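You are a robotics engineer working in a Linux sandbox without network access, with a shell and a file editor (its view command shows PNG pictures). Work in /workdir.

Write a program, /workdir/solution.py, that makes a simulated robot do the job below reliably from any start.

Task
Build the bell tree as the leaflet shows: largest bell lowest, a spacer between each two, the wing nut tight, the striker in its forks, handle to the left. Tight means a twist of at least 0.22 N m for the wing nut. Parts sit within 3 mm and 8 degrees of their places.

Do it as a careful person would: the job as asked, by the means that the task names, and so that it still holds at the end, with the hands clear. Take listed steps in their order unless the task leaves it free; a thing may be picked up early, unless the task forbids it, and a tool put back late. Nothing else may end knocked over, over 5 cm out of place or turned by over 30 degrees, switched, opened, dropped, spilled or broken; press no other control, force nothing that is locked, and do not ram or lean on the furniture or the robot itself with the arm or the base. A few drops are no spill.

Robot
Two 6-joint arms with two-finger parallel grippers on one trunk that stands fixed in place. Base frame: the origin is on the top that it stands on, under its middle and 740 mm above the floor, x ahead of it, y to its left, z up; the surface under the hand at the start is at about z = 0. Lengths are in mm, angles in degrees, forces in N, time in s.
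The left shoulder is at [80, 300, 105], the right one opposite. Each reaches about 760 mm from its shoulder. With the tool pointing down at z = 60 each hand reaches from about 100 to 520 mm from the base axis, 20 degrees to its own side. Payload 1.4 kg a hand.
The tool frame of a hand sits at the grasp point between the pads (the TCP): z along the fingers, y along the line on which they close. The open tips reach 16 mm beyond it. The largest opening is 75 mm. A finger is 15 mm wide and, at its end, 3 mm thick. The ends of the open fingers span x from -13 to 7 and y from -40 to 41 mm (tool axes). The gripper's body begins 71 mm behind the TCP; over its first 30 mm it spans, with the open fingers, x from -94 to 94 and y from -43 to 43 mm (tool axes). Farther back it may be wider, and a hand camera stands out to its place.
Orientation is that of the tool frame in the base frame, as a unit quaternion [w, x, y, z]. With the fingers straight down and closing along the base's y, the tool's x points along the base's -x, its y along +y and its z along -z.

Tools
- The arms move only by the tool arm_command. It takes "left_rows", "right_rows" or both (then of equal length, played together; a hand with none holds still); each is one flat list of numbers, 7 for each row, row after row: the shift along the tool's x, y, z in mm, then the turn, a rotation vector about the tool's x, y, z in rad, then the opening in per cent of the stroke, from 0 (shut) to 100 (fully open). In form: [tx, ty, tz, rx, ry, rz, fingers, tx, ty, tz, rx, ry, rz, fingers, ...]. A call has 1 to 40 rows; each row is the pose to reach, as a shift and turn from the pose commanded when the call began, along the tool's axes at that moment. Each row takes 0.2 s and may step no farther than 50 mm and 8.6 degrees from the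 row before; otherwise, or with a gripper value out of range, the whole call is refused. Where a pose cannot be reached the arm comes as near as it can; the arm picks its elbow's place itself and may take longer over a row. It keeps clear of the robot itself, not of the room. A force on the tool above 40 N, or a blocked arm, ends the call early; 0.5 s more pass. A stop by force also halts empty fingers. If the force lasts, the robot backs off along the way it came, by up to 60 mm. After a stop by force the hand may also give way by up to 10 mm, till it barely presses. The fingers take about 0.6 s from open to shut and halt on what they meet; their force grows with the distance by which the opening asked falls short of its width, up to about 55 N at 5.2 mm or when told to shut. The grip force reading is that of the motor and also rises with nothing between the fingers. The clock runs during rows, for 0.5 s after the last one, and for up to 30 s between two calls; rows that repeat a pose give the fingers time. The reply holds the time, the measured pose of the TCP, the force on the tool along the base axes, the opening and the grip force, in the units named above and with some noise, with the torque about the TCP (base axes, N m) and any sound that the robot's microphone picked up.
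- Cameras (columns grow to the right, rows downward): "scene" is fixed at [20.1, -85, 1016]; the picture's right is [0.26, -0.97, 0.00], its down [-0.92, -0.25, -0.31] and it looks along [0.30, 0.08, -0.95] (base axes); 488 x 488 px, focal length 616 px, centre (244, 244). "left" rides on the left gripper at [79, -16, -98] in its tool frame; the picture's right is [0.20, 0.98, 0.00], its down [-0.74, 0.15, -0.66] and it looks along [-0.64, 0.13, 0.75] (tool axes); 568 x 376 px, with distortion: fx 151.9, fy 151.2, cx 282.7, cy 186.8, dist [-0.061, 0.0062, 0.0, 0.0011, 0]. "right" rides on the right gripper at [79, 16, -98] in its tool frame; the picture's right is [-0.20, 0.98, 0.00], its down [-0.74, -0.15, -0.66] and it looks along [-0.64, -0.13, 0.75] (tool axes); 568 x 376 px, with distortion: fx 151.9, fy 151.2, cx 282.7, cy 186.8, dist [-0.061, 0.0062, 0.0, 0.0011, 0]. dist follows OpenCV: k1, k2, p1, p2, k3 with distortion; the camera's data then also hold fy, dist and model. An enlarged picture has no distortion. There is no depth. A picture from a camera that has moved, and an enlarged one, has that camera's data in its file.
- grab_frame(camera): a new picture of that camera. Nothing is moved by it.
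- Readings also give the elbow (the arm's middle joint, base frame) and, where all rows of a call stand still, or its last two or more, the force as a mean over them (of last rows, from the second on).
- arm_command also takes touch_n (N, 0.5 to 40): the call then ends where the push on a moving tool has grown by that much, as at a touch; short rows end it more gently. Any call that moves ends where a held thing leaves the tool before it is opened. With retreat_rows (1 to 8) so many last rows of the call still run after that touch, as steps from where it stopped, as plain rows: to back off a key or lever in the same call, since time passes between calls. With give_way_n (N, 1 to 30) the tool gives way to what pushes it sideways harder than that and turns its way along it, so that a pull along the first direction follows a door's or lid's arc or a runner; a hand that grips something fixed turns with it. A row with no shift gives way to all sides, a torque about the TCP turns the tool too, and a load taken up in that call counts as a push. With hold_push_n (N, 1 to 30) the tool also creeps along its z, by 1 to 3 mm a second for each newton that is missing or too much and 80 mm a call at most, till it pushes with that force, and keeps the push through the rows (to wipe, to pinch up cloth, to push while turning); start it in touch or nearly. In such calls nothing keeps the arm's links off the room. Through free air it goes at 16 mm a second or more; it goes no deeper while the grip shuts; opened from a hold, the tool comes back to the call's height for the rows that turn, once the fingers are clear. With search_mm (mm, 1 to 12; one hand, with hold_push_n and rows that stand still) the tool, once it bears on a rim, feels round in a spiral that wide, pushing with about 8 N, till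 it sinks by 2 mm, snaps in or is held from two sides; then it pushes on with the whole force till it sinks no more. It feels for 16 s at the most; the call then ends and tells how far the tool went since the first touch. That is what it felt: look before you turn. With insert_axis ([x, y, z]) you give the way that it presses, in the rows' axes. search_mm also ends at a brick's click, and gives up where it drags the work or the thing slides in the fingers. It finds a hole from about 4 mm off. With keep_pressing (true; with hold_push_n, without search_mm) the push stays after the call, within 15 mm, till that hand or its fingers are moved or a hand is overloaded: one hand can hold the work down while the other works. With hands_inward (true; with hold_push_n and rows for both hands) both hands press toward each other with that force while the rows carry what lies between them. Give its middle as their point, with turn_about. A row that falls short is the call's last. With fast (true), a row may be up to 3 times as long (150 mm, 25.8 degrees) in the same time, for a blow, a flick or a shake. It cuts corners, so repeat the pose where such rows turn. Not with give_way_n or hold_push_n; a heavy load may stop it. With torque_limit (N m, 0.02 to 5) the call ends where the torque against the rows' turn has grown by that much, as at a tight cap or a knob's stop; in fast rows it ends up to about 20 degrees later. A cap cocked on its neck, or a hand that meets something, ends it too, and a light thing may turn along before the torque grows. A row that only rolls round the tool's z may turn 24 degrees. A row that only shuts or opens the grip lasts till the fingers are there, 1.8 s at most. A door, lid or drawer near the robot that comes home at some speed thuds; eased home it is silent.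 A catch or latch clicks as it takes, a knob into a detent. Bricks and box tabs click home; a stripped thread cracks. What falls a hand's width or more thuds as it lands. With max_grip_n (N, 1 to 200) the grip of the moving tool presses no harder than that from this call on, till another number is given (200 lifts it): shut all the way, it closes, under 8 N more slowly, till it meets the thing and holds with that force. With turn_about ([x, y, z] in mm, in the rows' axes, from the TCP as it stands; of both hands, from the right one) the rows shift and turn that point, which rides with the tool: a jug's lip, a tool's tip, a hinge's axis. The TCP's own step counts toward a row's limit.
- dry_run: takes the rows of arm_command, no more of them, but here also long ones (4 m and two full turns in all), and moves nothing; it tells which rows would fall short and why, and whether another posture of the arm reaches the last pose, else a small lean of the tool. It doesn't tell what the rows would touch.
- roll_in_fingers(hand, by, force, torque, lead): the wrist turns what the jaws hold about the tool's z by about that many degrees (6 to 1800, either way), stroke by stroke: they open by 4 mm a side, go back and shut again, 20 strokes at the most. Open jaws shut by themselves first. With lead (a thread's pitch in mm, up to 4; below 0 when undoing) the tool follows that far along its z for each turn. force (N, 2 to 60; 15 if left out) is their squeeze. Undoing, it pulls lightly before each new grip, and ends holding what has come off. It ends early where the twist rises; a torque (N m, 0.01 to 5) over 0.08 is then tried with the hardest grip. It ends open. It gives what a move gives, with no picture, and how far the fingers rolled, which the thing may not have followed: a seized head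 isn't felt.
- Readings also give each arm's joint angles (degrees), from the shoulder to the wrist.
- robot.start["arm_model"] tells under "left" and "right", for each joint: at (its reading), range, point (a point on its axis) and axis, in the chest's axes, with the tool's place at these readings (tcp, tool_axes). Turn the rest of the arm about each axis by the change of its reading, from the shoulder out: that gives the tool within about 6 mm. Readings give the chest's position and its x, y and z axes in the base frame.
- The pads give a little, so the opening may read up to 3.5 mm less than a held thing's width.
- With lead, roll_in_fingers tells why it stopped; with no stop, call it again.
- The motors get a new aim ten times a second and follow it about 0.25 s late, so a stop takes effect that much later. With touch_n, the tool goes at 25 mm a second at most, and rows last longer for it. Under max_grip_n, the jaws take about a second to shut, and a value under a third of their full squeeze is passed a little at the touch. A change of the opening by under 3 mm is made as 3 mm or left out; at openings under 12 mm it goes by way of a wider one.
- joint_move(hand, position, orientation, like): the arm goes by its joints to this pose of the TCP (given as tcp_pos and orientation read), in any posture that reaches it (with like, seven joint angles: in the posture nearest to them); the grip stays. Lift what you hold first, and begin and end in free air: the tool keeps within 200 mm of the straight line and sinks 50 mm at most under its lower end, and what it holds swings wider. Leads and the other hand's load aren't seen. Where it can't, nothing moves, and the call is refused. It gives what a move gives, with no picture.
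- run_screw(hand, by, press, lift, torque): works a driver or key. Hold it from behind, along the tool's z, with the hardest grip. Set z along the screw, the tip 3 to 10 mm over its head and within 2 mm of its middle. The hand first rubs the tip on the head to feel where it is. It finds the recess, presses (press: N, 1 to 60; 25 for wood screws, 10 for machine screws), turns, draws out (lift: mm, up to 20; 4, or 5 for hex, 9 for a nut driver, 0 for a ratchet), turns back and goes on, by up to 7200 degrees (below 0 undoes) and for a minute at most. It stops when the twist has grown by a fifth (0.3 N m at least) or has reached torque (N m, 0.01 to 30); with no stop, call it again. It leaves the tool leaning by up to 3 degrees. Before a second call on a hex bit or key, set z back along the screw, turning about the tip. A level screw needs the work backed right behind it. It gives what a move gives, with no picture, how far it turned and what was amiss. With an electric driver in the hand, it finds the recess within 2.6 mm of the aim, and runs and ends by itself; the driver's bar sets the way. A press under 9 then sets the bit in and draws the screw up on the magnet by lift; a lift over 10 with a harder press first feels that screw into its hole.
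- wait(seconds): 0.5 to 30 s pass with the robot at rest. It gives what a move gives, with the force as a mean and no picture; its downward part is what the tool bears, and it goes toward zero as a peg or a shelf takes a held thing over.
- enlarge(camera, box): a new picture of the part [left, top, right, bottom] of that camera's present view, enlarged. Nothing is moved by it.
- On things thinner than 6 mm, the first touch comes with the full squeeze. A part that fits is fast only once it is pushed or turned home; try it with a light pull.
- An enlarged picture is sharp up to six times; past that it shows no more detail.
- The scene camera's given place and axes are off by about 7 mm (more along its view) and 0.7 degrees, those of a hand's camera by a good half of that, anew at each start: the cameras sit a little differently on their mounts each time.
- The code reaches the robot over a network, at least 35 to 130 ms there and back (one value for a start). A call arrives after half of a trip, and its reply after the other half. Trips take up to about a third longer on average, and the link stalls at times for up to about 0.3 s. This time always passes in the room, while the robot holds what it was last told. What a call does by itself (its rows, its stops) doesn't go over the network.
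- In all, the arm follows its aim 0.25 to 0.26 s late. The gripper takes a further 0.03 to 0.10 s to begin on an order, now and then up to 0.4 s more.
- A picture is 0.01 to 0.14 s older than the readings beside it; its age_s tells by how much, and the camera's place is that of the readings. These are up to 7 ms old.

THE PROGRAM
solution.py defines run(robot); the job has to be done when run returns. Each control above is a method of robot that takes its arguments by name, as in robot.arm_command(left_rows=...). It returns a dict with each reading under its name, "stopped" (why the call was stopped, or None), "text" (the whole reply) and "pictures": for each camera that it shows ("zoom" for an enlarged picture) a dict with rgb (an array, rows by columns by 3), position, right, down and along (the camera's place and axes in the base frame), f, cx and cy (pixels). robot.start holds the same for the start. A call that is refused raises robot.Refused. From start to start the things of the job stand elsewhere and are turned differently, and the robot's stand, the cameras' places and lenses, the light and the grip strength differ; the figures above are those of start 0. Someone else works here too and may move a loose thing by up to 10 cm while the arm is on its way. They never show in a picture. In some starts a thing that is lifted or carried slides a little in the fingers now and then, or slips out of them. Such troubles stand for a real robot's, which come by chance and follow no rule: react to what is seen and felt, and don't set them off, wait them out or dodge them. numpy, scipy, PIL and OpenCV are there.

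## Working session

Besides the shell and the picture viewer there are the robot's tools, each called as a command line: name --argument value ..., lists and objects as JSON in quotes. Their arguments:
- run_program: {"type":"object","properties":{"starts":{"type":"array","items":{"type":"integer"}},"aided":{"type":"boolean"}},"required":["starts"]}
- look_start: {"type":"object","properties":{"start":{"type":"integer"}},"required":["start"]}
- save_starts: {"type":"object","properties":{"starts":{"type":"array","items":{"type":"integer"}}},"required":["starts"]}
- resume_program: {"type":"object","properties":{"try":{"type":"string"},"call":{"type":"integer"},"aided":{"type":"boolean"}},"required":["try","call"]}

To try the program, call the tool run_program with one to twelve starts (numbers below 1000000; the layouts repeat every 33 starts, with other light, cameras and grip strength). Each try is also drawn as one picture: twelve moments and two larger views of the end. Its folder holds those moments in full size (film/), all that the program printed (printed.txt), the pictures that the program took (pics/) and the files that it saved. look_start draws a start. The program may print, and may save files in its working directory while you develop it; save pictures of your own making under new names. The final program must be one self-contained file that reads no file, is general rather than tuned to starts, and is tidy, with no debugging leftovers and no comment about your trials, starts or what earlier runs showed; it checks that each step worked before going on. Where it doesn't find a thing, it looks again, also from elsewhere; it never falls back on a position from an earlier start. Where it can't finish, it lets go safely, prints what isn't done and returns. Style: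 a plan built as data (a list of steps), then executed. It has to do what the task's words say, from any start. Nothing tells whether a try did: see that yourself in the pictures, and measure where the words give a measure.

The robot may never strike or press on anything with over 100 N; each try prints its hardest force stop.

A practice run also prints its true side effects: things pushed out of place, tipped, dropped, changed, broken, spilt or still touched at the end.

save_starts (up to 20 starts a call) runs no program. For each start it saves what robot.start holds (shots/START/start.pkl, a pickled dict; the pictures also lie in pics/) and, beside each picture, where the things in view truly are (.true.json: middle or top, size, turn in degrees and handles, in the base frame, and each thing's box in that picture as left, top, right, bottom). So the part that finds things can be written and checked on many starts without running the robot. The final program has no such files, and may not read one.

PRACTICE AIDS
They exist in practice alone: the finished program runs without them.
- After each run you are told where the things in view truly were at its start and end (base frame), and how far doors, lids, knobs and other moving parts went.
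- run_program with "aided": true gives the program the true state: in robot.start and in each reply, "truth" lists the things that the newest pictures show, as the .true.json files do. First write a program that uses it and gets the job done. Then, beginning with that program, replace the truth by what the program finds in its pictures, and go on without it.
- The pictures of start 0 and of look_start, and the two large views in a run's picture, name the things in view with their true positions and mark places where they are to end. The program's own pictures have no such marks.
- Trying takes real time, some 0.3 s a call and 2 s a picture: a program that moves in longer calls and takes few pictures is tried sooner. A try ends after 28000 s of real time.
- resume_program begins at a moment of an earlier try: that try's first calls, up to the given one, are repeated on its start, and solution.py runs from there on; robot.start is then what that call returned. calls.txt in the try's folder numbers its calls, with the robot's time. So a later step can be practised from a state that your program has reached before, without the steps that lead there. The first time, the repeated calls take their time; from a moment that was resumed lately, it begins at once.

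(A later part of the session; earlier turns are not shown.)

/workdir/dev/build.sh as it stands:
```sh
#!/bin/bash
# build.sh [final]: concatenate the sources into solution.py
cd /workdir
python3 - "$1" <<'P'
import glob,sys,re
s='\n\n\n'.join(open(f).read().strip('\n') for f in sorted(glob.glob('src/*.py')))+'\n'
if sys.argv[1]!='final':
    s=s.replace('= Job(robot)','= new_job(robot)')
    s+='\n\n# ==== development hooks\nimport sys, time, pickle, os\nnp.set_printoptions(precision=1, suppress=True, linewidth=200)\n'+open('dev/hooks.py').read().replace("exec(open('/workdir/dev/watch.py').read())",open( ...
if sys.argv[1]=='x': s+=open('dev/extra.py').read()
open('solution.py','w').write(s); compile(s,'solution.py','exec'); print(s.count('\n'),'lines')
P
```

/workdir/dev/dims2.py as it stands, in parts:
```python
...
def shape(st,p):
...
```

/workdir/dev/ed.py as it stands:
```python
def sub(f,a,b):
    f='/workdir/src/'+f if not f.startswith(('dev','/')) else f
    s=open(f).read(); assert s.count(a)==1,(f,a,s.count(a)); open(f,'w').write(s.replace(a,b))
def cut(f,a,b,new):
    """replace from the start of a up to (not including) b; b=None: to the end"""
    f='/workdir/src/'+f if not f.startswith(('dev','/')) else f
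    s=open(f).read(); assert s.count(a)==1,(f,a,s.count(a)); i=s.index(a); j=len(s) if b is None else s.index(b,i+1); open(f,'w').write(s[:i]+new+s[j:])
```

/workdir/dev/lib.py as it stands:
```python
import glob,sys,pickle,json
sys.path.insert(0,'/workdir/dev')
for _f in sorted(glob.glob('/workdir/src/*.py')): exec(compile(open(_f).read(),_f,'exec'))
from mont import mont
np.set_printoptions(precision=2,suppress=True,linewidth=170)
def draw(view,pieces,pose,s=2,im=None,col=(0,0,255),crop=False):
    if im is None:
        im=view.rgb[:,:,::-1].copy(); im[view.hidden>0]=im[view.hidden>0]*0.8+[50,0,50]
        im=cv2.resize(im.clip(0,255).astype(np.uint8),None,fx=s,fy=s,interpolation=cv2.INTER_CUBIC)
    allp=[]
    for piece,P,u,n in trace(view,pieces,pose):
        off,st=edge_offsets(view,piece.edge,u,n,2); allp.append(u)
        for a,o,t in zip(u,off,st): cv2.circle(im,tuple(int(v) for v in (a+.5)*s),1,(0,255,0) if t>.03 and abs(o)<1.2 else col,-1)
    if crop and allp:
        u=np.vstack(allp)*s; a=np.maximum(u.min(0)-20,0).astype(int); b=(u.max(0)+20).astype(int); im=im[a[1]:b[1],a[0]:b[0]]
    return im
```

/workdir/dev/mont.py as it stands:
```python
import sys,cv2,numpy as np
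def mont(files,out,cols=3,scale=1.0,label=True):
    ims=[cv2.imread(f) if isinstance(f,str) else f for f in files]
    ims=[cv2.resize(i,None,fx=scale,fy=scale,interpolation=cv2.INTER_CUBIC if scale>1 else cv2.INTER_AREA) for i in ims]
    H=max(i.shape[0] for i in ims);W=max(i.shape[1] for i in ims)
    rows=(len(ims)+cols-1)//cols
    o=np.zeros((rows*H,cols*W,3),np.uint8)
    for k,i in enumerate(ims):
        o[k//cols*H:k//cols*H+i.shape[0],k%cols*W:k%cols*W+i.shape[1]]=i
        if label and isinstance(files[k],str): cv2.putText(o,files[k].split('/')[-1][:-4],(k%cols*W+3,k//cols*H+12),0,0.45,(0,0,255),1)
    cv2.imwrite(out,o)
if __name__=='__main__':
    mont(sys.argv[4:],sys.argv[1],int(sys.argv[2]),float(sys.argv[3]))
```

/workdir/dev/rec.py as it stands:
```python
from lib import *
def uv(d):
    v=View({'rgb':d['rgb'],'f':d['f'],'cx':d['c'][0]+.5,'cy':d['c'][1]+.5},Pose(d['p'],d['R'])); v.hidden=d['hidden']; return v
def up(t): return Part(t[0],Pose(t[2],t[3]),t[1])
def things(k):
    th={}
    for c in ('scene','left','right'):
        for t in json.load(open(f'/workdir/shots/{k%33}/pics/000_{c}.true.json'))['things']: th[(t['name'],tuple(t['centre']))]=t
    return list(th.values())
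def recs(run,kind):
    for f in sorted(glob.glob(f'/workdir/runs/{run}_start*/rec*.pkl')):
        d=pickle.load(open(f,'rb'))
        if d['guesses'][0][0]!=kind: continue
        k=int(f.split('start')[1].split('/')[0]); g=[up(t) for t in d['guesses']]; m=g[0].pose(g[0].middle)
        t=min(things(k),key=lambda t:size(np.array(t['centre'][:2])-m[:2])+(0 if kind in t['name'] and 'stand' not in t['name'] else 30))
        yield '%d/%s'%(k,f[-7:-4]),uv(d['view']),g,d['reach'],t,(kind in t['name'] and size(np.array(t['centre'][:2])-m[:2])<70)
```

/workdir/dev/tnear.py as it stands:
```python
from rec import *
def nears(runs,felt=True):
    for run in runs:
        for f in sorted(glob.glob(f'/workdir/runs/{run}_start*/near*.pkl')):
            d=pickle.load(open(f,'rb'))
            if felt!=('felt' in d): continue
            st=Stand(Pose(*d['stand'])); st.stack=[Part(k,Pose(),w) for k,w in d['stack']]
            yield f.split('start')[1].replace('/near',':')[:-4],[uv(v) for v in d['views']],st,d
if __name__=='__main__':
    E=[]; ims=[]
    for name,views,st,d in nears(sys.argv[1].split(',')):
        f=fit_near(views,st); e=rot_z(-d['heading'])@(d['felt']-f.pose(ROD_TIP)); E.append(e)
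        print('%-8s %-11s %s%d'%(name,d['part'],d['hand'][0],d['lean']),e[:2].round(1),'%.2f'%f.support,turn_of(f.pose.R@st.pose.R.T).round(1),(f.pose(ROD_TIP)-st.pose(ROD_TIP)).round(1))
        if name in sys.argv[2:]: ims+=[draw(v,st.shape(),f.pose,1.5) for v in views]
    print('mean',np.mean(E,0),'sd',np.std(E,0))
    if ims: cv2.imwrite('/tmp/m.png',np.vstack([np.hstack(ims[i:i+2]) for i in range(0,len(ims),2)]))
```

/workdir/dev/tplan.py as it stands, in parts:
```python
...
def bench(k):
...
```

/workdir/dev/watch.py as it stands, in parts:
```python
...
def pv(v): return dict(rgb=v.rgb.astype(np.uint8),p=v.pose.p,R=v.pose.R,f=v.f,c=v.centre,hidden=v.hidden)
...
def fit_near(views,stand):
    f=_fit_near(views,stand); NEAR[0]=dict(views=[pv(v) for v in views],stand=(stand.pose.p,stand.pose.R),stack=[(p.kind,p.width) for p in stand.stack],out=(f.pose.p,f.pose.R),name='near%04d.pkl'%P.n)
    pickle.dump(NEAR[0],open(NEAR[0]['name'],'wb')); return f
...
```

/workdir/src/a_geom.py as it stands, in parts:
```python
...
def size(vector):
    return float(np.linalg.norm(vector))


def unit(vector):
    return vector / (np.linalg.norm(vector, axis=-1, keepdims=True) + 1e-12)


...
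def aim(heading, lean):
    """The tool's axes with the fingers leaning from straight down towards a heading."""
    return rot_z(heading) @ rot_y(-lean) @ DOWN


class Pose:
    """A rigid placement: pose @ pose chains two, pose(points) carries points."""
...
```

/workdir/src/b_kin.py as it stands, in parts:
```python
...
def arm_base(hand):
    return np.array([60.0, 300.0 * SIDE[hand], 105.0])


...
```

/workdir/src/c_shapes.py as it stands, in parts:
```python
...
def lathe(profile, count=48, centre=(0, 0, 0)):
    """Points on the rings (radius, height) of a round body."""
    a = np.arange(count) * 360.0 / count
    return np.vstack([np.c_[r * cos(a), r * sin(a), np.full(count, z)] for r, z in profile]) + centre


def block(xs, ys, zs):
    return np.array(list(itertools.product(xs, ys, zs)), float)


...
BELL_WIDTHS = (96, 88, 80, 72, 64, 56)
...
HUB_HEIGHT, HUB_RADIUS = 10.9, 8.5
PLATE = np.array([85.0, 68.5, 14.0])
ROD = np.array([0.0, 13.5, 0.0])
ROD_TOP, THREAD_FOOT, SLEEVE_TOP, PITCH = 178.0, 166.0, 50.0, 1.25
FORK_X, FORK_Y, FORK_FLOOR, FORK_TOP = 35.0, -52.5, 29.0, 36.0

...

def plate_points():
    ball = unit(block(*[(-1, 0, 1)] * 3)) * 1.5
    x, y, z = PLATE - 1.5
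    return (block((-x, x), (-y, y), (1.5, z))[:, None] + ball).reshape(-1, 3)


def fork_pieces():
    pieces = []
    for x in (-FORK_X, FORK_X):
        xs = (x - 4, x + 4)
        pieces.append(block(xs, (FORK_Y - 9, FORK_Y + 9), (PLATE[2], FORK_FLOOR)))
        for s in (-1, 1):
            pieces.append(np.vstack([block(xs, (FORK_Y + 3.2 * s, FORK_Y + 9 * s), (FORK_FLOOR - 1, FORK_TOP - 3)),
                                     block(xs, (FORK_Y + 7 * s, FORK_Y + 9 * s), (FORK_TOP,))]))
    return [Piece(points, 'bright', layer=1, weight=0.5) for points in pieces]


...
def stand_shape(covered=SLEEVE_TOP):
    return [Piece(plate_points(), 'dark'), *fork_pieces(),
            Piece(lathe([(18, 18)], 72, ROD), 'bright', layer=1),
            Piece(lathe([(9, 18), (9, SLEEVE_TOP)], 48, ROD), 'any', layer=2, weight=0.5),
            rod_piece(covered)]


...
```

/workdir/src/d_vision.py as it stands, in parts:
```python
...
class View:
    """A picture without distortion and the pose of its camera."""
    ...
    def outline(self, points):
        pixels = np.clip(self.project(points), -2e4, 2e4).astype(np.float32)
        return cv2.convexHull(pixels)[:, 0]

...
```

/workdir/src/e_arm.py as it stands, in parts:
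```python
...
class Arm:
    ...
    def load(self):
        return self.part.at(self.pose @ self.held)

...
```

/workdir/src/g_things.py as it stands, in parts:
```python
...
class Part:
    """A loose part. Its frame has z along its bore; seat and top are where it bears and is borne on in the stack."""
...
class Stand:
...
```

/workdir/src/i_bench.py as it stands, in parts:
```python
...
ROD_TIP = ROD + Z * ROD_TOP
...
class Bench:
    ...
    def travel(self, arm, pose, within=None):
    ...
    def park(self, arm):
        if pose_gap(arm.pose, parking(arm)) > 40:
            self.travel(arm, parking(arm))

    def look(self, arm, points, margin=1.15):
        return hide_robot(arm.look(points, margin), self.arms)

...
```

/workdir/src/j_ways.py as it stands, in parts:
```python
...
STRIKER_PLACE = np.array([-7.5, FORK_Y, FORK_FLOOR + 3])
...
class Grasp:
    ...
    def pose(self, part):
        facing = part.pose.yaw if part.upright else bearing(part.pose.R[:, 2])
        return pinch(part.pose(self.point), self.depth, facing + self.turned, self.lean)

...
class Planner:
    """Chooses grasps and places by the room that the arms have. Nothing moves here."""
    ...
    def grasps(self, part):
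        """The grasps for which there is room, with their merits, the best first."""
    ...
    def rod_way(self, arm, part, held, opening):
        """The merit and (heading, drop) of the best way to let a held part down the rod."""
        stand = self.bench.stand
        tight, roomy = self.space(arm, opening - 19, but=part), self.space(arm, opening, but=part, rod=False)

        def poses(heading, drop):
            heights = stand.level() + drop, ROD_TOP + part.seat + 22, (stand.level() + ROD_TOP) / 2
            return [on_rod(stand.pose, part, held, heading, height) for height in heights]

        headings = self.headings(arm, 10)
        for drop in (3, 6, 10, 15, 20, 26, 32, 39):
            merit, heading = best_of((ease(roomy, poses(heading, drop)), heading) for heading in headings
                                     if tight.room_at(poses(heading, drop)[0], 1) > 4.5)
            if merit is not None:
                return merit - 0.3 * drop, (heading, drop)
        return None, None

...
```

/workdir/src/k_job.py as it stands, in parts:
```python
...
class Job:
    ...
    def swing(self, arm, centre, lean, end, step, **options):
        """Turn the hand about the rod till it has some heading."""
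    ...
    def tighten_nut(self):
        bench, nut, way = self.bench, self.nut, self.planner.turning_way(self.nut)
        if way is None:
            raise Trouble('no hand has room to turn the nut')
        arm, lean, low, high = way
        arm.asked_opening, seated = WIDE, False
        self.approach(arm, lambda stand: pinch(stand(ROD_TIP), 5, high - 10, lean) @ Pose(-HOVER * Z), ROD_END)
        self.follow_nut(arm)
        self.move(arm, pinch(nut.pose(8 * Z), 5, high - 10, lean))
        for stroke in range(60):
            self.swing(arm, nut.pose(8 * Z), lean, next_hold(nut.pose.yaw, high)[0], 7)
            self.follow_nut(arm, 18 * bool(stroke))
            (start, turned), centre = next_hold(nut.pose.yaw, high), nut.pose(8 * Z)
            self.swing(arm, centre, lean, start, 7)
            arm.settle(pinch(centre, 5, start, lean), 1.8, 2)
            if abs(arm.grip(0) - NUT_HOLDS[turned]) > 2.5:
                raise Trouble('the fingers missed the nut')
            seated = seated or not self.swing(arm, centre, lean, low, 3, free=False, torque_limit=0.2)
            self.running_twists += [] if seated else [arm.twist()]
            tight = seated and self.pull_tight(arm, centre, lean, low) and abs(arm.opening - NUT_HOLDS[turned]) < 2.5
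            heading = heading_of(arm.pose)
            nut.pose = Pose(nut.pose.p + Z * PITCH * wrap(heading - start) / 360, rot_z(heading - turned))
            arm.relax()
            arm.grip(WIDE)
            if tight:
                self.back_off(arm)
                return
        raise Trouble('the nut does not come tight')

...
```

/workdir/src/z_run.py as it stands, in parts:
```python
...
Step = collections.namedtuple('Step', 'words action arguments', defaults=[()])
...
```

View /tmp/m.png

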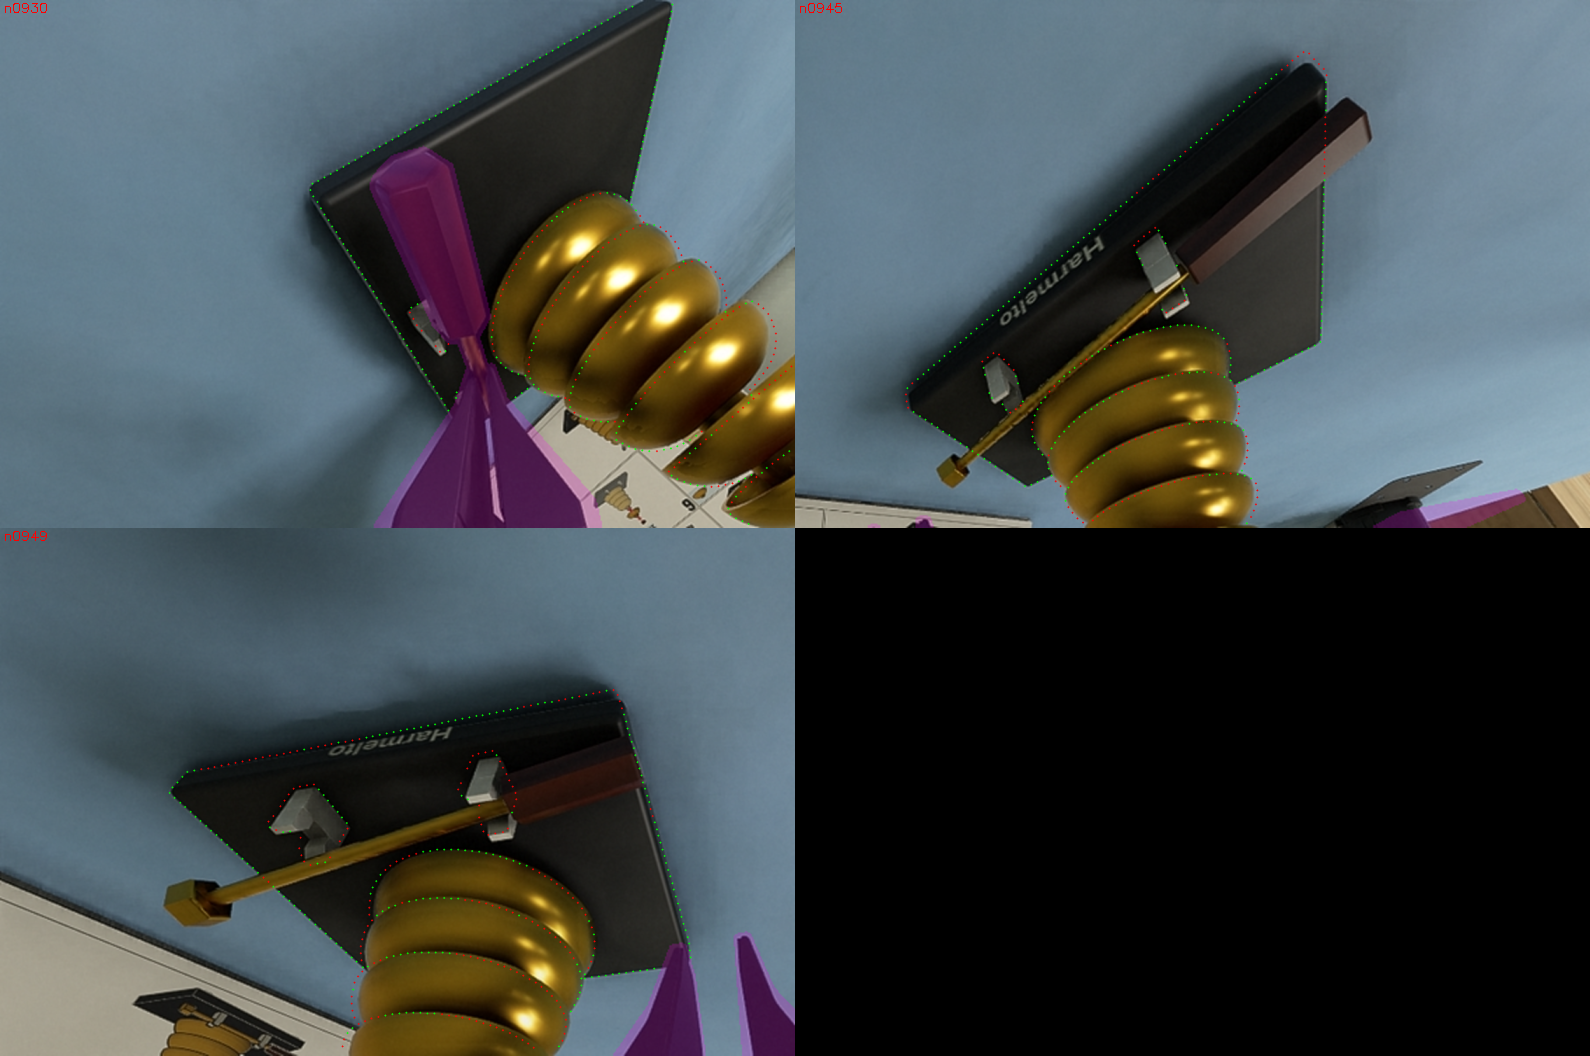

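```bash
cd /workdir && cat > /tmp/cmp.py <<'E'
import sys; sys.path.insert(0,'/workdir/dev')
from lib import *
def V(d):
    v=View(dict(rgb=d['rgb'],f=d['f'],cx=d['c'][0]+.5,cy=d['c'][1]+.5),Pose(d['p'],d['R'])); v.hidden=d['hidden']; return v
files=[f'runs/035_start14/near{n}.pkl' for n in ('0925','0930','0941','0945','0949')]+sorted(glob.glob('runs/030_start14/near*.pkl'))[0:60:8]+sorted(glob.glob('runs/026_start14/near*.pkl'))[:3]
for i,f in enumerate(files):
    d=pickle.load(open(f,'rb')); st=Stand(Pose(*d['stand'])); st.stack=[Part(k,Pose(),w) for k,w in d['stack']]
    views=[V(v) for v in d['views']]; fit=fit_near(views,st); out=Pose(*d['out'])
    print(f[5:],len(st.stack),'%.2f'%fit.support,'plate %.2f'%list(fit.shares.values())[0],'tip',(fit.pose(ROD_TIP)-out(ROD_TIP)).round(1),'forks',(fit.pose(STRIKER_PLACE)-out(STRIKER_PLACE)).round(1),'tilt %.1f was %.1f'%(fit.pose.tilt,out.tilt))
    if i in(1,3,4,5): cv2.imwrite(f'/tmp/n{i}.png',draw(views[1 if i<5 else 0],st.shape(),fit.pose))
E
python3 - <<'E'
import sys; sys.path.insert(0,'dev')
from ed import *
sub('c_shapes.py',"PLATE = np.array([85.0, 68.5, 14.0])","PLATE, PLATE_FOOT, FLANGE_TOP = np.array([85.3, 68.5, 17.0]), 3.2, 21.0")
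sub('c_shapes.py',"35.0, -52.5, 29.0, 36.0","35.0, -52.5, 29.0, 39.0")
cut('c_shapes.py',"def plate_points","def fork_pieces",'''def plate_points():
    ball = unit(np.vstack([lathe([(1, z) for z in (-1, -0.4, 0, 0.4, 1)], 16), Z, -Z]))
    corners = block((-1, 1), (-1, 1), (-1, 1))
    middle = Z * (PLATE[2] + PLATE_FOOT) / 2
    return np.vstack([middle + corner * (PLATE - middle - 3) + 3 * ball[(ball * corner > -0.01).all(1)] for corner in corners])


''')
sub('c_shapes.py',"(FORK_Y + 3.2 * s, FORK_Y + 9 * s), (FORK_FLOOR - 1, FORK_TOP - 3))","(FORK_Y + 4 * s, FORK_Y + 9 * s), (FORK_FLOOR - 1, FORK_TOP - 3.5))")
sub('c_shapes.py',"(FORK_Y + 7 * s,","(FORK_Y + 6.5 * s,")
sub('c_shapes.py',"lathe([(18, 18)], 72, ROD)","lathe([(18, FLANGE_TOP)], 72, ROD)")
sub('c_shapes.py',"[(9, 18), (9, SLEEVE_TOP)]","[(9, FLANGE_TOP), (9, SLEEVE_TOP)]")
E
python3 /tmp/cmp.py; python3 dev/mont.py /tmp/m.png 2 0.7 /tmp/n1.png /tmp/n3.png /tmp/n4.png /tmp/n5.png
```

```text
035_start14/near0925.pkl 11 0.95 plate 1.00 tip [-0.6  1.5 -0.3] forks [-0.5 -1.1  0.8] tilt 0.6 was 1.6
035_start14/near0930.pkl 11 0.92 plate 1.00 tip [-0.   0.7 -0.2] forks [-0.9 -0.9  0.4] tilt 0.7 was 1.4
035_start14/near0941.pkl 11 0.90 plate 0.98 tip [-0.   1.6 -0.4] forks [-0.3 -0.4  0.3] tilt 0.8 was 1.5
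035_start14/near0945.pkl 11 0.81 plate 0.57 tip [-1.4  3.2 -1.6] forks [ 0.   1.2 -0.5] tilt 0.2 was 0.8
035_start14/near0949.pkl 11 0.84 plate 0.74 tip [ 1.   1.7 -0.8] forks [-0.9 -0.1 -0.2] tilt 0.7 was 0.6
030_start14/near0088.pkl 0 0.98 plate 1.00 tip [-0.5 -0.1 -2. ] forks [-0.4 -0.1 -2. ] tilt 0.2 was 0.2
030_start14/near0163.pkl 1 0.90 plate 1.00 tip [-0.1  0.  -0.8] forks [-1.3  0.  -0.9] tilt 0.2 was 0.3
030_start14/near0249.pkl 3 0.95 plate 1.00 tip [ 2.2  0.  -1.4] forks [ 0.  -0.  -1.7] tilt 0.2 was 0.6
030_start14/near0335.pkl 5 0.95 plate 0.99 tip [ 1.9  0.  -1.3] forks [-0.2 -0.1 -1.6] tilt 0.5 was 0.3
030_start14/near0406.pkl 6 0.93 plate 1.00 tip [ 1.6 -0.1 -1. ] forks [-0.1  0.1 -1.4] tilt 0.2 was 0.7
030_start14/near0486.pkl 8 0.91 plate 1.00 tip [ 1.9 -1.  -1. ] forks [ 0.2  0.3 -1.9] tilt 0.1 was 1.1
030_start14/near0573.pkl 10 0.90 plate 1.00 tip [ 1.2 -0.1 -0.9] forks [-0.2  0.1 -1.2] tilt 0.3 was 0.5
030_start14/near0647.pkl 11 0.81 plate 1.00 tip [ 1.4 -0.5 -0.8] forks [-0.4  0.  -1.3] tilt 0.1 was 0.8
026_start14/near0091.pkl 0 0.97 plate 1.00 tip [-0.5  0.  -2. ] forks [-0.3 -0.1 -2. ] tilt 0.1 was 0.1
026_start14/near0095.pkl 0 0.97 plate 1.00 tip [-0.4  0.1 -2.2] forks [-0.3 -0.1 -2.1] tilt 0.3 was 0.3
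026_start14/near0139.pkl 0 0.97 plate 1.00 tip [-0.5 -0.1 -2. ] forks [-0.4 -0.1 -2. ] tilt 0.1 was 0.1
```

View /tmp/m.png

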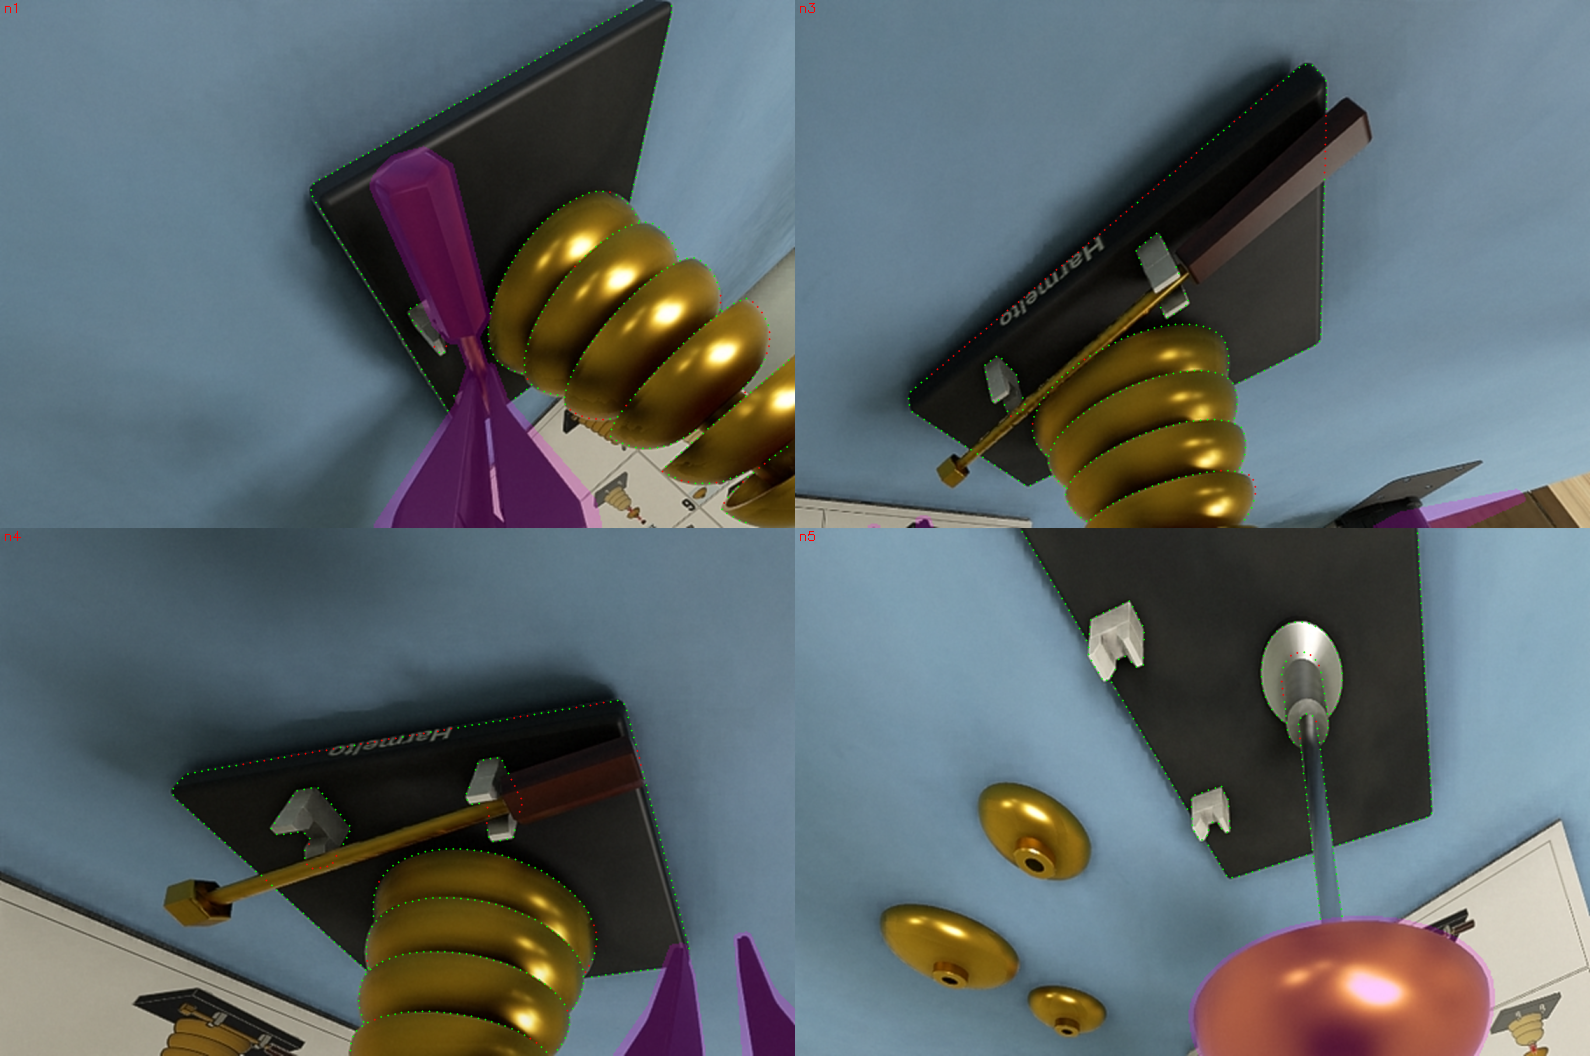

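```bash
cd /workdir; cd dev && timeout 500 python3 tnear.py 026,027,028,029 2>&1 | tail -32; grep -h "FEEL" ../runs/030_start14/log.txt | cut -c1-120
```

```text
14:0095  96 mm bell  r35 [0.8 0.1] 0.97 [-0.  -0.3 -0.1] [-0.8 -0.2 -0.4]
14:0148  96 mm bell  r35 [-0.3  1.5] 0.96 [-0.2  0.6 -0.1] [ 1.1 -0.2 -0.5]
14:0247  96 mm bell  r35 [ 0.4 -0.7] 0.98 [-0.   0.2 -0. ] [ 0.8 -1.1 -0.9]
14:0371  96 mm bell  r35 [-0.8  0.4] 0.98 [-0.1  0.2 -0.1] [ 1.7 -1.7 -1. ]
14:0425  96 mm bell  r35 [0.6 0.1] 0.98 [-0.2  0.1  0.1] [ 0.2 -0.1 -1.1]
9:0217   96 mm bell  r35 [ 0.7 -0.5] 0.96 [-0.1 -0.2 -0.1] [-0.5  0.6 -1.4]
9:0281   96 mm bell  r35 [-0.8 -1.3] 0.97 [-0.3  0.3  0.4] [-1.6  2.2 -1.8]
9:0350   96 mm bell  r35 [-1.7 -0.6] 0.96 [-0.2  0.2  0.2] [-1.4  2.3 -2. ]
9:0406   96 mm bell  r35 [-0.2  0.4] 0.96 [-0.2  0.3  0. ] [-0.4 -0.1 -1.8]
9:0468   96 mm bell  r35 [-0.9 -0.7] 0.96 [-0.2  0.2  0.2] [-1.2  2.  -1.2]
9:0534   96 mm bell  r35 [-2.  -0.6] 0.97 [-0.3  0.3  0.4] [-1.5  2.5 -2.1]
mean [-0.4  -0.17  1.6 ] sd [0.89 0.73 0.59]
107 133s  FEEL bell right h20 lean 35 [0 0] -> [ -0.2  -0.5 164.9] calls 19
164 202s  FEEL spacer right h-0 lean 35 [0 0] -> [ -0.6   0.3 168.3] calls 26
208 252s  FEEL bell right h10 lean 35 [0 0] -> [ -0.7  -0.2 167.8] calls 13
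250 298s  FEEL spacer right h10 lean 30 [0 0] -> [  0.5   0.2 167.4] calls 18
307 355s  FEEL bell right h10 lean 35 [0 0] -> [  0.9  -0.7 169.7] calls 26
360 409s  FEEL spacer right h10 lean 30 [0 0] -> [  0.5   0.3 168.2] calls 25
407 459s  FEEL bell right h10 lean 35 [0 0] -> [  1.8  -0.9 168.3] calls 15
435 492s  FEEL spacer right h10 lean 30 [0 0] -> [  1.1  -0.7 169.9] calls 5
473 533s  FEEL bell right h-20 lean 50 [0 0] -> [  1.2  -0.6 175.3] calls 10
482 542s  FEEL bell right h-20 lean 50 [-1.20 0] -> [  1.6   1.1 177.4] calls 9
487 546s  FEEL bell right h-20 lean 50 [1.50 0] -> [  2.    0.4 167.8] calls 5
540 609s  FEEL spacer right h-0 lean 35 [0 0] -> [  0.5  -0.5 170.5] calls 26
588 661s  FEEL bell right h10 lean 35 [0 0] -> [  1.5  -0.3 169.1] calls 24
625 706s  FEEL nut right h60 lean 35 [0 5] -> [  0.4   5.3 177.3] calls 10
641 722s  FEEL nut right h60 lean 35 [0 0] -> [  0.6   0.3 171.9] calls 16
```

```bash
cd /workdir && python3 - <<'E'
import sys; sys.path.insert(0,'dev')
from ed import *
sub('j_ways.py',"(3, 6, 10, 15, 20, 26, 32, 39)","(3, 6, 10, 15, 20, 26, 32, 39, 46)")
sub('k_job.py',"""            seated = seated or not self.swing(arm, centre, lean, low, 3, free=False, torque_limit=0.2)
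""","""            step = 3 if nut.pose.p[2] > THREAD_FOOT + 1.5 else 2
            seated = seated or not self.swing(arm, centre, lean, low, step, free=False, torque_limit=0.2)
""")
E
cat > /tmp/t.py <<'E'
import sys; sys.path.insert(0,'/workdir/dev')
from tplan import *
for k in (0,13,20,12,16,23,25,28,1):
    b=bench(k); pl=Planner(b)
    for w in BELL_WIDTHS[:5]: pass
    for p in b.parts:
        if p.kind=='spacer':
            g=pl.grasps(p)
            if len(g)<25 or max(x.lean for _,x in g)<25: print(k,p.pose.p.round(),len(g),sorted({(x.arm.hand[0],x.lean) for _,x in g}), 'near',sorted((round(size(q.pose.p-p.pose.p)),str(q)) for q in b.parts if q is not p)[:2])
E
python3 /tmp/t.py; python3 dev/mont.py /tmp/m.png 3 1 shots/0/pics/000_scene.png shots/13/pics/000_scene.png shots/20/pics/000_scene.png
```

```text
0 [110. 234.  -0.] 0 [] near [(80, 'nut'), (160, 'spacer')]
13 [132. 277.  -0.] 0 [] near [(131, 'spacer'), (140, 'spacer')]
20 [143. 290.  -0.] 4 [('l', -30), ('l', -15)] near [(80, 'spacer'), (148, 'spacer')]
20 [108. 362.  -0.] 0 [] near [(80, 'spacer'), (185, 'spacer')]
12 [162. 318.  -0.] 9 [('l', -30), ('l', -15), ('l', 0)] near [(185, '88 mm bell'), (207, 'spacer')]
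16 [119. 219.  -0.] 6 [('l', -30), ('l', -15), ('l', 0)] near [(68, 'spacer'), (120, 'spacer')]
16 [152. 279.  -0.] 9 [('l', -30), ('l', -15), ('l', 0), ('r', 45)] near [(68, 'spacer'), (157, 'nut')]
23 [150. 302.  -0.] 3 [('l', -30), ('l', -15)] near [(122, 'spacer'), (162, 'spacer')]
25 [176. 325.  -0.] 19 [('l', -30), ('l', -15), ('l', 0), ('l', 15)] near [(127, 'nut'), (166, 'spacer')]
28 [169. 352.  -0.] 22 [('l', -30), ('l', -15), ('l', 0), ('l', 15)] near [(170, 'spacer'), (206, 'spacer')]
1 [149. 355.  -0.] 9 [('l', -30), ('l', -15), ('l', 0)] near [(183, '88 mm bell'), (185, 'spacer')]
```

View /tmp/m.png

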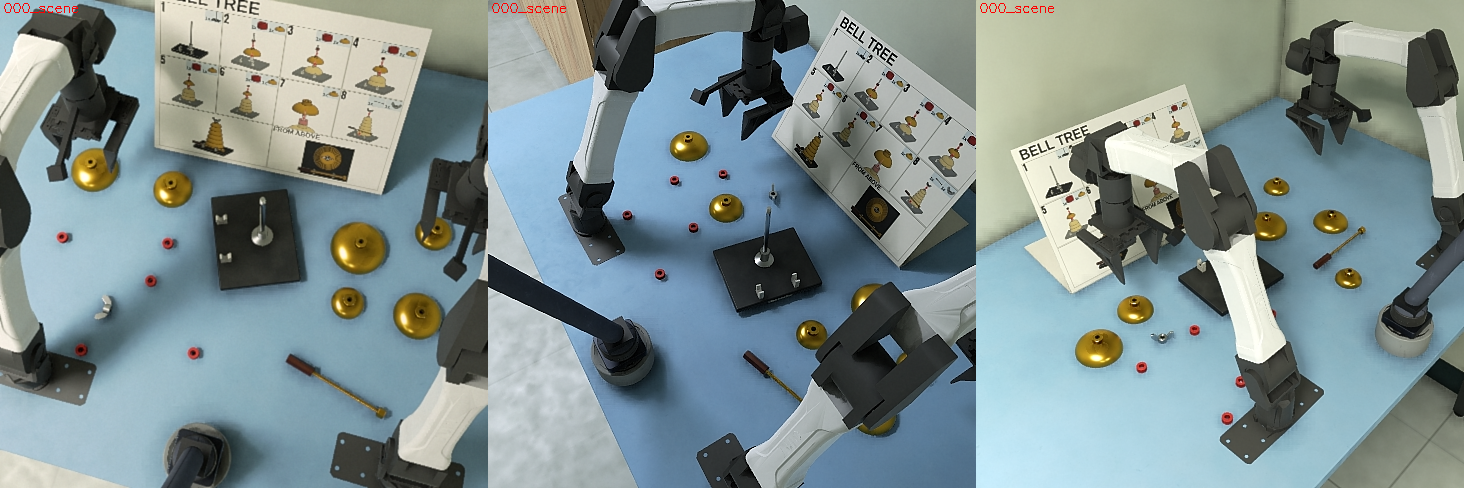

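```bash
cd /workdir && cat > /tmp/t.py <<'E'
import sys; sys.path.insert(0,'/workdir/dev')
from lib import *
import os
ims=[]
def wire(v,im,s,pts,col):
    h=(v.outline(pts)+.5)*s; cv2.polylines(im,[h.astype(np.int32)],True,col,1)
cands=[]
for f in sorted(glob.glob('runs/02[2-6]_start*/rec*.pkl')):
    d=pickle.load(open(f,'rb')); g=d['guesses'][0]
    if size(g[2][:2]-[60,300])<125: cands.append((size(d['view']['p']-g[2]),f,g[2].round(),d['view']['p'].round()))
for c in sorted(cands)[:12]: print(c)
print([ (f,[k for k in os.listdir(f) if 'over' in k][:8]) for f in sorted(glob.glob('runs/022_start*'))][:12])
for i,c in enumerate(sorted(cands)[:6]):
    d=pickle.load(open(c[1],'rb'))['view']; cv2.imwrite(f'/tmp/b{i}.png',d['rgb'][::-1,::-1,::-1])
E
python3 /tmp/t.py | cut -c1-600; ls runs | head -40 | tr '\n' ' '
```

```text
(158.58614377186203, 'runs/024_start6/rec0479.pkl', array([113., 195.,   2.]), array([219., 115.,  89.]))
(240.90570054553967, 'runs/022_start13/rec0060.pkl', array([134., 277.,  -0.]), array([137., 319., 237.]))
(271.28032042760515, 'runs/023_start6/rec0059.pkl', array([113., 194.,  -0.]), array([104., 328., 236.]))
(297.87673795380647, 'runs/022_start30/rec0052.pkl', array([182., 314.,  -0.]), array([ 87., 132., 217.]))
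(300.0118144030033, 'runs/022_start28/rec0068.pkl', array([172., 264.,  -0.]), array([ 91., 115., 247.]))
(301.1508817509098, 'runs/022_start1/rec0068.pkl', array([150., 352.,  -0.]), array([162., 159., 231.]))
(317.1543355082835, 'runs/024_start6/rec0060.pkl', array([113., 194.,  -0.]), array([234., 335., 257.]))
(349.2532765877745, 'runs/022_start28/rec0067.pkl', array([170., 349.,  -0.]), array([ 91., 115., 247.]))
(396.73534711439095, 'runs/026_start9/rec0047.pkl', array([131., 204.,  -0.]), array([ 160., -133.,  207.]))
(397.1464674931684, 'runs/024_start9/rec0047.pkl', array([130., 204.,  -0.]), array([ 157., -133.,  208.]))
(432.19497101407245, 'runs/022_start25/rec0053.pkl', array([165., 265.,  -0.]), array([ 170., -111.,  213.]))
(471.2200278395736, 'runs/022_start0/rec0060.pkl', array([117., 219.,  -0.]), array([ 126., -192.,  230.]))
[('runs/022_start0', ['d0064_over0.jpg', 'd0064_over1.jpg', 'd0064_over2.jpg']), ('runs/022_start1', ['d0111_over5.jpg', 'd0111_over9.jpg', 'd0111_over7.jpg', 'd0111_over10.jpg', 'd0111_over13.jpg', 'd0111_over8.jpg', 'd0111_over3.jpg', 'd0111_over6.jpg']), ('runs/022_start13', ['d0065_over1.jpg', 'd0065_over0.jpg', 'd0065_over3.jpg', 'd0065_over2.jpg']), ('runs/022_start18', ['d0078_over3.jpg', 'd0078_over0.jpg', 'd0078_over1.jpg', 'd0078_over2.jpg']), ('runs/022_start21', ['d0061_over1.jpg', 'd0061_over2.jpg', 'd0061_over0.jpg']), ('runs/022_start25', ['d0090_over3.jpg', 'd0090_over2.jpg', '
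002_start1 004_start0 005_start2 006_start0 007_start0 008_start0 009_start0 010_start0 011_start0 012_start0 013_start0 014_start0 015_start6 016_start6 017_start6 018_start6 019_start6 020_start0 020_start1 020_start13 020_start18 020_start20 020_start27 020_start28 020_start3 020_start30 020_start31 020_start32 020_start4 021_start0 021_start3 022_start0 022_start1 022_start13 022_start18 022_start21 022_start25 022_start27 022_start28 022_start3 
```

```bash
cd /workdir && cat > dev/extra.py <<'E'
def make_plan(job):
    b=job.bench
    def foot():
        L,R=b.arms
        pts=block((10,130),(200,400),(0,150))
        for k,(p,h,lean) in enumerate([((200,60,120),100,45),((260,140,130),110,45),((150,20,170),80,35)]):
            b.travel(R,Pose(p,aim(h,lean)))
            v=R.look(pts,1.05); pickle.dump(dict(pv(v),q=L.q),open('foot%d.pkl'%k,'wb'))
        b.park(R)
    return [Step('raise the hands', b.raise_hands),Step('find the stand', b.find_stand),Step('cal', b.calibrate_arms),Step('find the parts', b.find_parts),Step('foot',foot)]
E
dev/build.sh x
```

```text
2396 lines
```

run_program --starts '[0]'

```text
start 0: the program ran to its end; ended at 154 s after 103 calls; force stops 0; side effects: none; picture: runs/036_start0/film.png
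truly, at the start (base frame, mm): bell tree stand middle [368.0, 7.0, 89.0], turned -159.0 degrees; cup bell middle [400.0, -170.0, 18.0], turned -91.0 degrees; spacer middle [152.0, 54.0, 5.0], turned -121.0 degrees; cup bell middle [427.0, 324.0, 17.0], turned -125.0 degrees; spacer middle [251.0, 159.0, 5.0], turned -77.0 degrees; cup bell middle [307.0, -288.0, 16.0], turned -7.0 degrees; spacer middle [323.0, 151.0, 5.0], turned 88.0 degrees; cup bell middle [426.0, 174.0, 15.0], turned 132.0 degrees; spacer middle [288.0, 333.0, 5.0], turned -54.0 degrees; cup bell middle [459.0, -291.0, 14.0], turned -70.0 degrees; spacer middle [110.0, 234.0, 5.0], turned -125.0 degrees; cup bell middle [299.0, -172.0, 13.0], turned -81.0 degrees; striker middle [160.0, -180.0, 7.0], turned -106.0 degrees; wing nut middle [186.0, 219.0, 9.0], turned 178.0 degrees; leaflet middle [598.0, 23.0, 133.0], turned -89.0 degrees
truly, at the end (base frame, mm): bell tree stand middle [368.0, 7.0, 89.0], turned -159.0 degrees; cup bell middle [400.0, -170.0, 18.0], turned -91.0 degrees; spacer middle [152.0, 54.0, 5.0], turned -121.0 degrees; cup bell middle [427.0, 324.0, 17.0], turned -125.0 degrees; cup bell middle [307.0, -288.0, 16.0], turned -7.0 degrees; spacer middle [323.0, 151.0, 5.0], turned 88.0 degrees; cup bell middle [426.0, 174.0, 15.0], turned 132.0 degrees; spacer middle [288.0, 333.0, 5.0], turned -54.0 degrees; cup bell middle [459.0, -291.0, 14.0], turned -70.0 degrees; spacer middle [110.0, 234.0, 5.0], turned -125.0 degrees; cup bell middle [299.0, -172.0, 13.0], turned -81.0 degrees; striker middle [160.0, -180.0, 7.0], turned -106.0 degrees; wing nut middle [186.0, 219.0, 9.0], turned 178.0 degrees; leaflet middle [598.0, 23.0, 133.0], turned -89.0 degrees
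Stopped: the right arm finds no clear way. Not done: foot.
```

```bash
cd /workdir && grep -i "survey\|inspect\|calibrate ->" runs/036_start0/log.txt | cut -c1-170 | head -30; ls runs/036_start0/*.pkl | grep -v rec0; cat > /tmp/t.py <<'E'
import sys; sys.path.insert(0,'/workdir/dev')
from lib import *
def V(d):
    v=View(dict(rgb=d['rgb'],f=d['f'],cx=d['c'][0]+.5,cy=d['c'][1]+.5),Pose(d['p'],d['R'])); v.hidden=d['hidden']; return v
foot=arm_base('left')*[1,1,0]
for f in sorted(glob.glob('runs/036_start0/foot*.pkl')):
    d=pickle.load(open(f,'rb')); v=V(d); s=2
    im=cv2.resize((v.rgb[:,:,::-1]*1.7).clip(0,255).astype(np.uint8),None,fx=s,fy=s,interpolation=cv2.INTER_CUBIC)
    for pts,col in ((block((-40,40),(-104,104),(35,42))+foot,(0,0,255)),(lathe([(52,42),(52,145)],24,foot),(0,255,0)),(lathe([(9.5,0),(9.5,10)],24,(110,234,0)),(255,255,0))):
        cv2.polylines(im,[((v.outline(pts)+.5)*s).astype(np.int32)],True,col,1)
    cv2.imwrite('/tmp/'+f[-9:-4]+'.png',im[::-1,::-1]); print(v.pose.p)
E
python3 /tmp/t.py; python3 dev/mont.py /tmp/m.png 2 0.8 /tmp/foot*.png
```

```text
44 66s calibrate -> []  cpu 10
56 90s calibrate -> [[left [ 58.3  11.1  89.2  59.8 112.7  47.1] <[  0.   -5.6 157.8] y-35 t152>] [left [ 37.7   1.9  99.9  49.1  72.5 -28.6] <[ 14.2  15.9 155. ] y-95 t1
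59 94s  inspect -> 96 mm bell<[ 397.4 -182.    -6.7] y0 t1> 0.97/109 
60 94s  inspect -> 72 mm bell<[421.4 164.3  -0.7] y0 t1> 0.99/126 
61 94s  inspect -> None 0.94/97 
62 94s  inspect -> 64 mm bell<[ 458.  -303.8   -8.2] y0 t1> 0.98/65 
63 94s  inspect -> striker<[ 156.9 -188.8    5.2] y-106 t1> 0.97/132 
64 94s  inspect -> spacer<[318.4 140.7  -0.4] y-0 t0> 1.00/58 
65 94s  inspect -> spacer<[147.2  42.2  -1.1] y0 t0> 1.00/62 
66 94s  inspect -> spacer<[246.2 148.2  -0.3] y0 t0> 0.95/58 
67 94s  inspect -> None 0.31/13 
70 99s  inspect -> 88 mm bell<[424.  319.3   2.6] y0 t1> 0.98/144 
71 99s  inspect -> spacer<[283.2 326.8   4.3] y-0 t0> 1.00/52 
72 99s  inspect -> spacer<[106.7 224.9   2.8] y-0 t0> 1.00/58 
73 99s  inspect -> None 0.43/13 
74 99s  inspect -> nut<[183.9 199.7   8.2] y-1 t88> 0.83/74 
77 105s  inspect -> 80 mm bell<[ 305.1 -300.2   -8.6] y0 t1> 0.99/124 
78 105s  inspect -> 56 mm bell<[ 297.4 -184.    -7.4] y-0 t0> 0.98/86 
78 105s SURVEY 3 missing [] stand <[365.2  -3.4   0. ] y-158 t0>
runs/036_start0/snap0000.pkl
runs/036_start0/snap0008.pkl
runs/036_start0/snap0018.pkl
runs/036_start0/snap0056.pkl
runs/036_start0/snap0079.pkl[ WARN:0@0.011] global loadsave.cpp:275 findDecoder imread_('/tmp/foot*.png'): can't open/read file: check file path/integrity
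Traceback (most recent call last):
  File "/workdir/dev/mont.py", line 13, in <module>
    mont(sys.argv[4:],sys.argv[1],int(sys.argv[2]),float(sys.argv[3]))
    ~~~~^^^^^^^^^^^^^^^^^^^^^^^^^^^^^^^^^^^^^^^^^^^^^^^^^^^^^^^^^^^^^^
  File "/workdir/dev/mont.py", line 4, in mont
    ims=[cv2.resize(i,None,fx=scale,fy=scale,interpolation=cv2.INTER_CUBIC if scale>1 else cv2.INTER_AREA) for i in ims]
         ~~~~~~~~~~^^^^^^^^^^^^^^^^^^^^^^^^^^^^^^^^^^^^^^^^^^^^^^^^^^^^^^^^^^^^^^^^^^^^^^^^^^^^^^^^^^^^^^^
cv2.error: OpenCV(4.12.0) /io/opencv/modules/imgproc/src/resize.cpp:4208: error: (-215:Assertion failed) !ssize.empty() in function 'resize'
```

View /tmp/m.png

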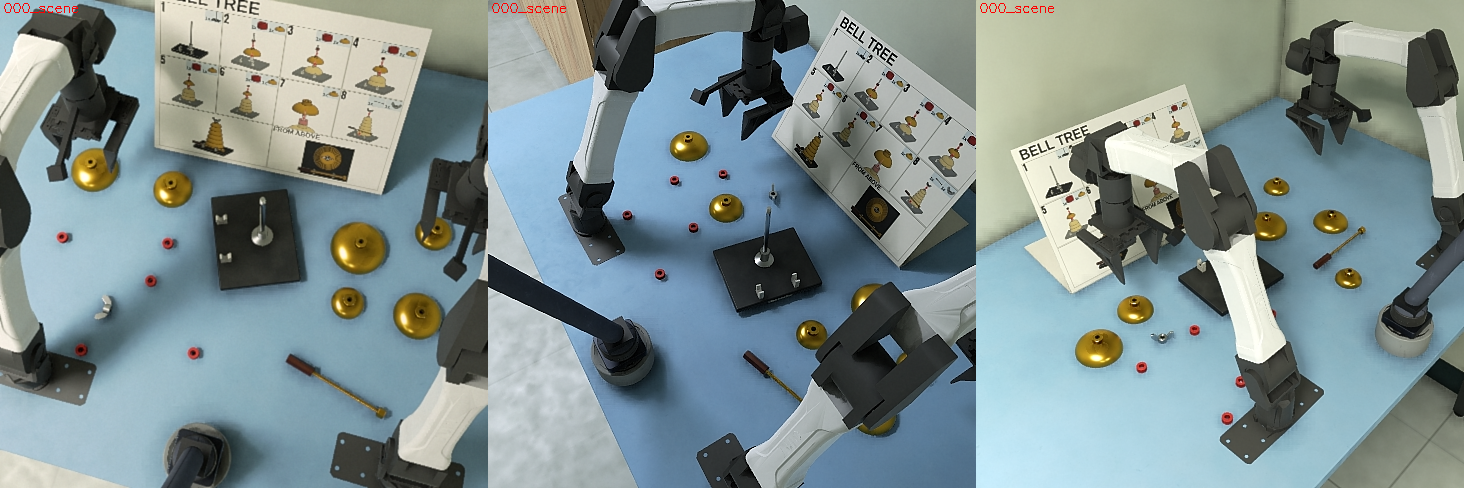

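```bash
cd /workdir && sed -n '1,/calibrate -> \[\[/p' runs/036_start0/log.txt | cut -c1-150 | head -50; cd runs/036_start0; python3 ../../dev/mont.py /tmp/m.png 3 0.8 $(ls d00[2-3]*.jpg | head -6)
```

```text
0 0s STEP raise the hands
8 12s STEP find the stand
8 12s > find_stand
11 12s  guess_leaflet -> <[500.   17.5   0. ] y-87 t0>  
13 15s  guess_stand view -> <[410.5 -38.3   0. ] y24 t0>  
14 15s  fit_stand -> None 0.65/130 
17 20s  guess_stand view -> <[379.   14.5   0. ] y24 t0>  
18 20s  fit_stand -> fit<[367.8   4.2   6.5] y-159 t1> 0.80/202 0.86/181 
18 20s STEP cal
18 20s > calibrate right
20 24s  find_fingertips -> False 0.71/61 
22 28s  find_fingertips -> True 0.94/81 
23 28s  fit_stand -> None 0.68/103 
24 28s  fit_stand -> None 0.64/98 
25 28s  guess_stand view -> <[379.   21.1   0. ] y20 t0>  
26 28s  fit_stand -> None 0.65/109 
28 34s  fit_stand -> fit<[373.2  12.9   8. ] y-159 t2> 0.97/204 0.97/204 
30 38s  fit_stand -> fit<[367.3   8.5  -2.5] y-158 t1> 0.96/224 0.96/224 
32 42s  fit_stand -> fit<[370.8  -1.1  -3. ] y-157 t3> 0.68/186 0.75/157 
34 47s  fit_stand -> fit<[369.2   1.5   0.1] y-157 t1> 0.94/232 0.94/232 
36 50s  fit_stand -> fit<[376.    2.3  -0.9] y-158 t2> 0.91/185 0.91/185 
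38 55s  fit_stand -> fit<[376.1   8.1  -2.7] y-158 t1> 0.93/204 0.93/204 
40 58s  fit_stand -> fit<[366.2   3.6  -1.5] y-157 t1> 0.90/209 0.90/209 
42 62s  fit_stand -> fit<[367.2   6.4   1.3] y-157 t1> 0.97/211 0.97/211 
44 66s  fit_stand -> fit<[365.2   3.5   3.1] y-157 t3> 0.67/135 0.78/117 
44 66s calibrate -> []  cpu 10
44 66s > calibrate left
47 74s  find_fingertips -> True 0.86/66 
48 74s  fit_stand -> fit<[364.1 -17.7   6.7] y-156 t6> 0.83/186 0.83/186 
50 78s  fit_stand -> fit<[369.2   3.3   0.4] y-158 t2> 0.90/213 0.90/213 
52 81s  fit_stand -> fit<[371.5   1.8  -1.7] y-160 t0> 0.92/195 0.92/195 
54 84s  fit_stand -> fit<[364.1  -1.4  11. ] y-160 t3> 0.70/181 0.70/181 
56 90s  fit_stand -> fit<[363.8  -3.   -2.9] y-159 t0> 0.90/208 0.90/208 
56 90s calibrate -> [[left [ 58.3  11.1  89.2  59.8 112.7  47.1] <[  0.   -5.6 157.8] y-35 t152>] [left [ 37.7   1.9  99.9  49.1  72.5 -28.6] <[ 14.2 
```

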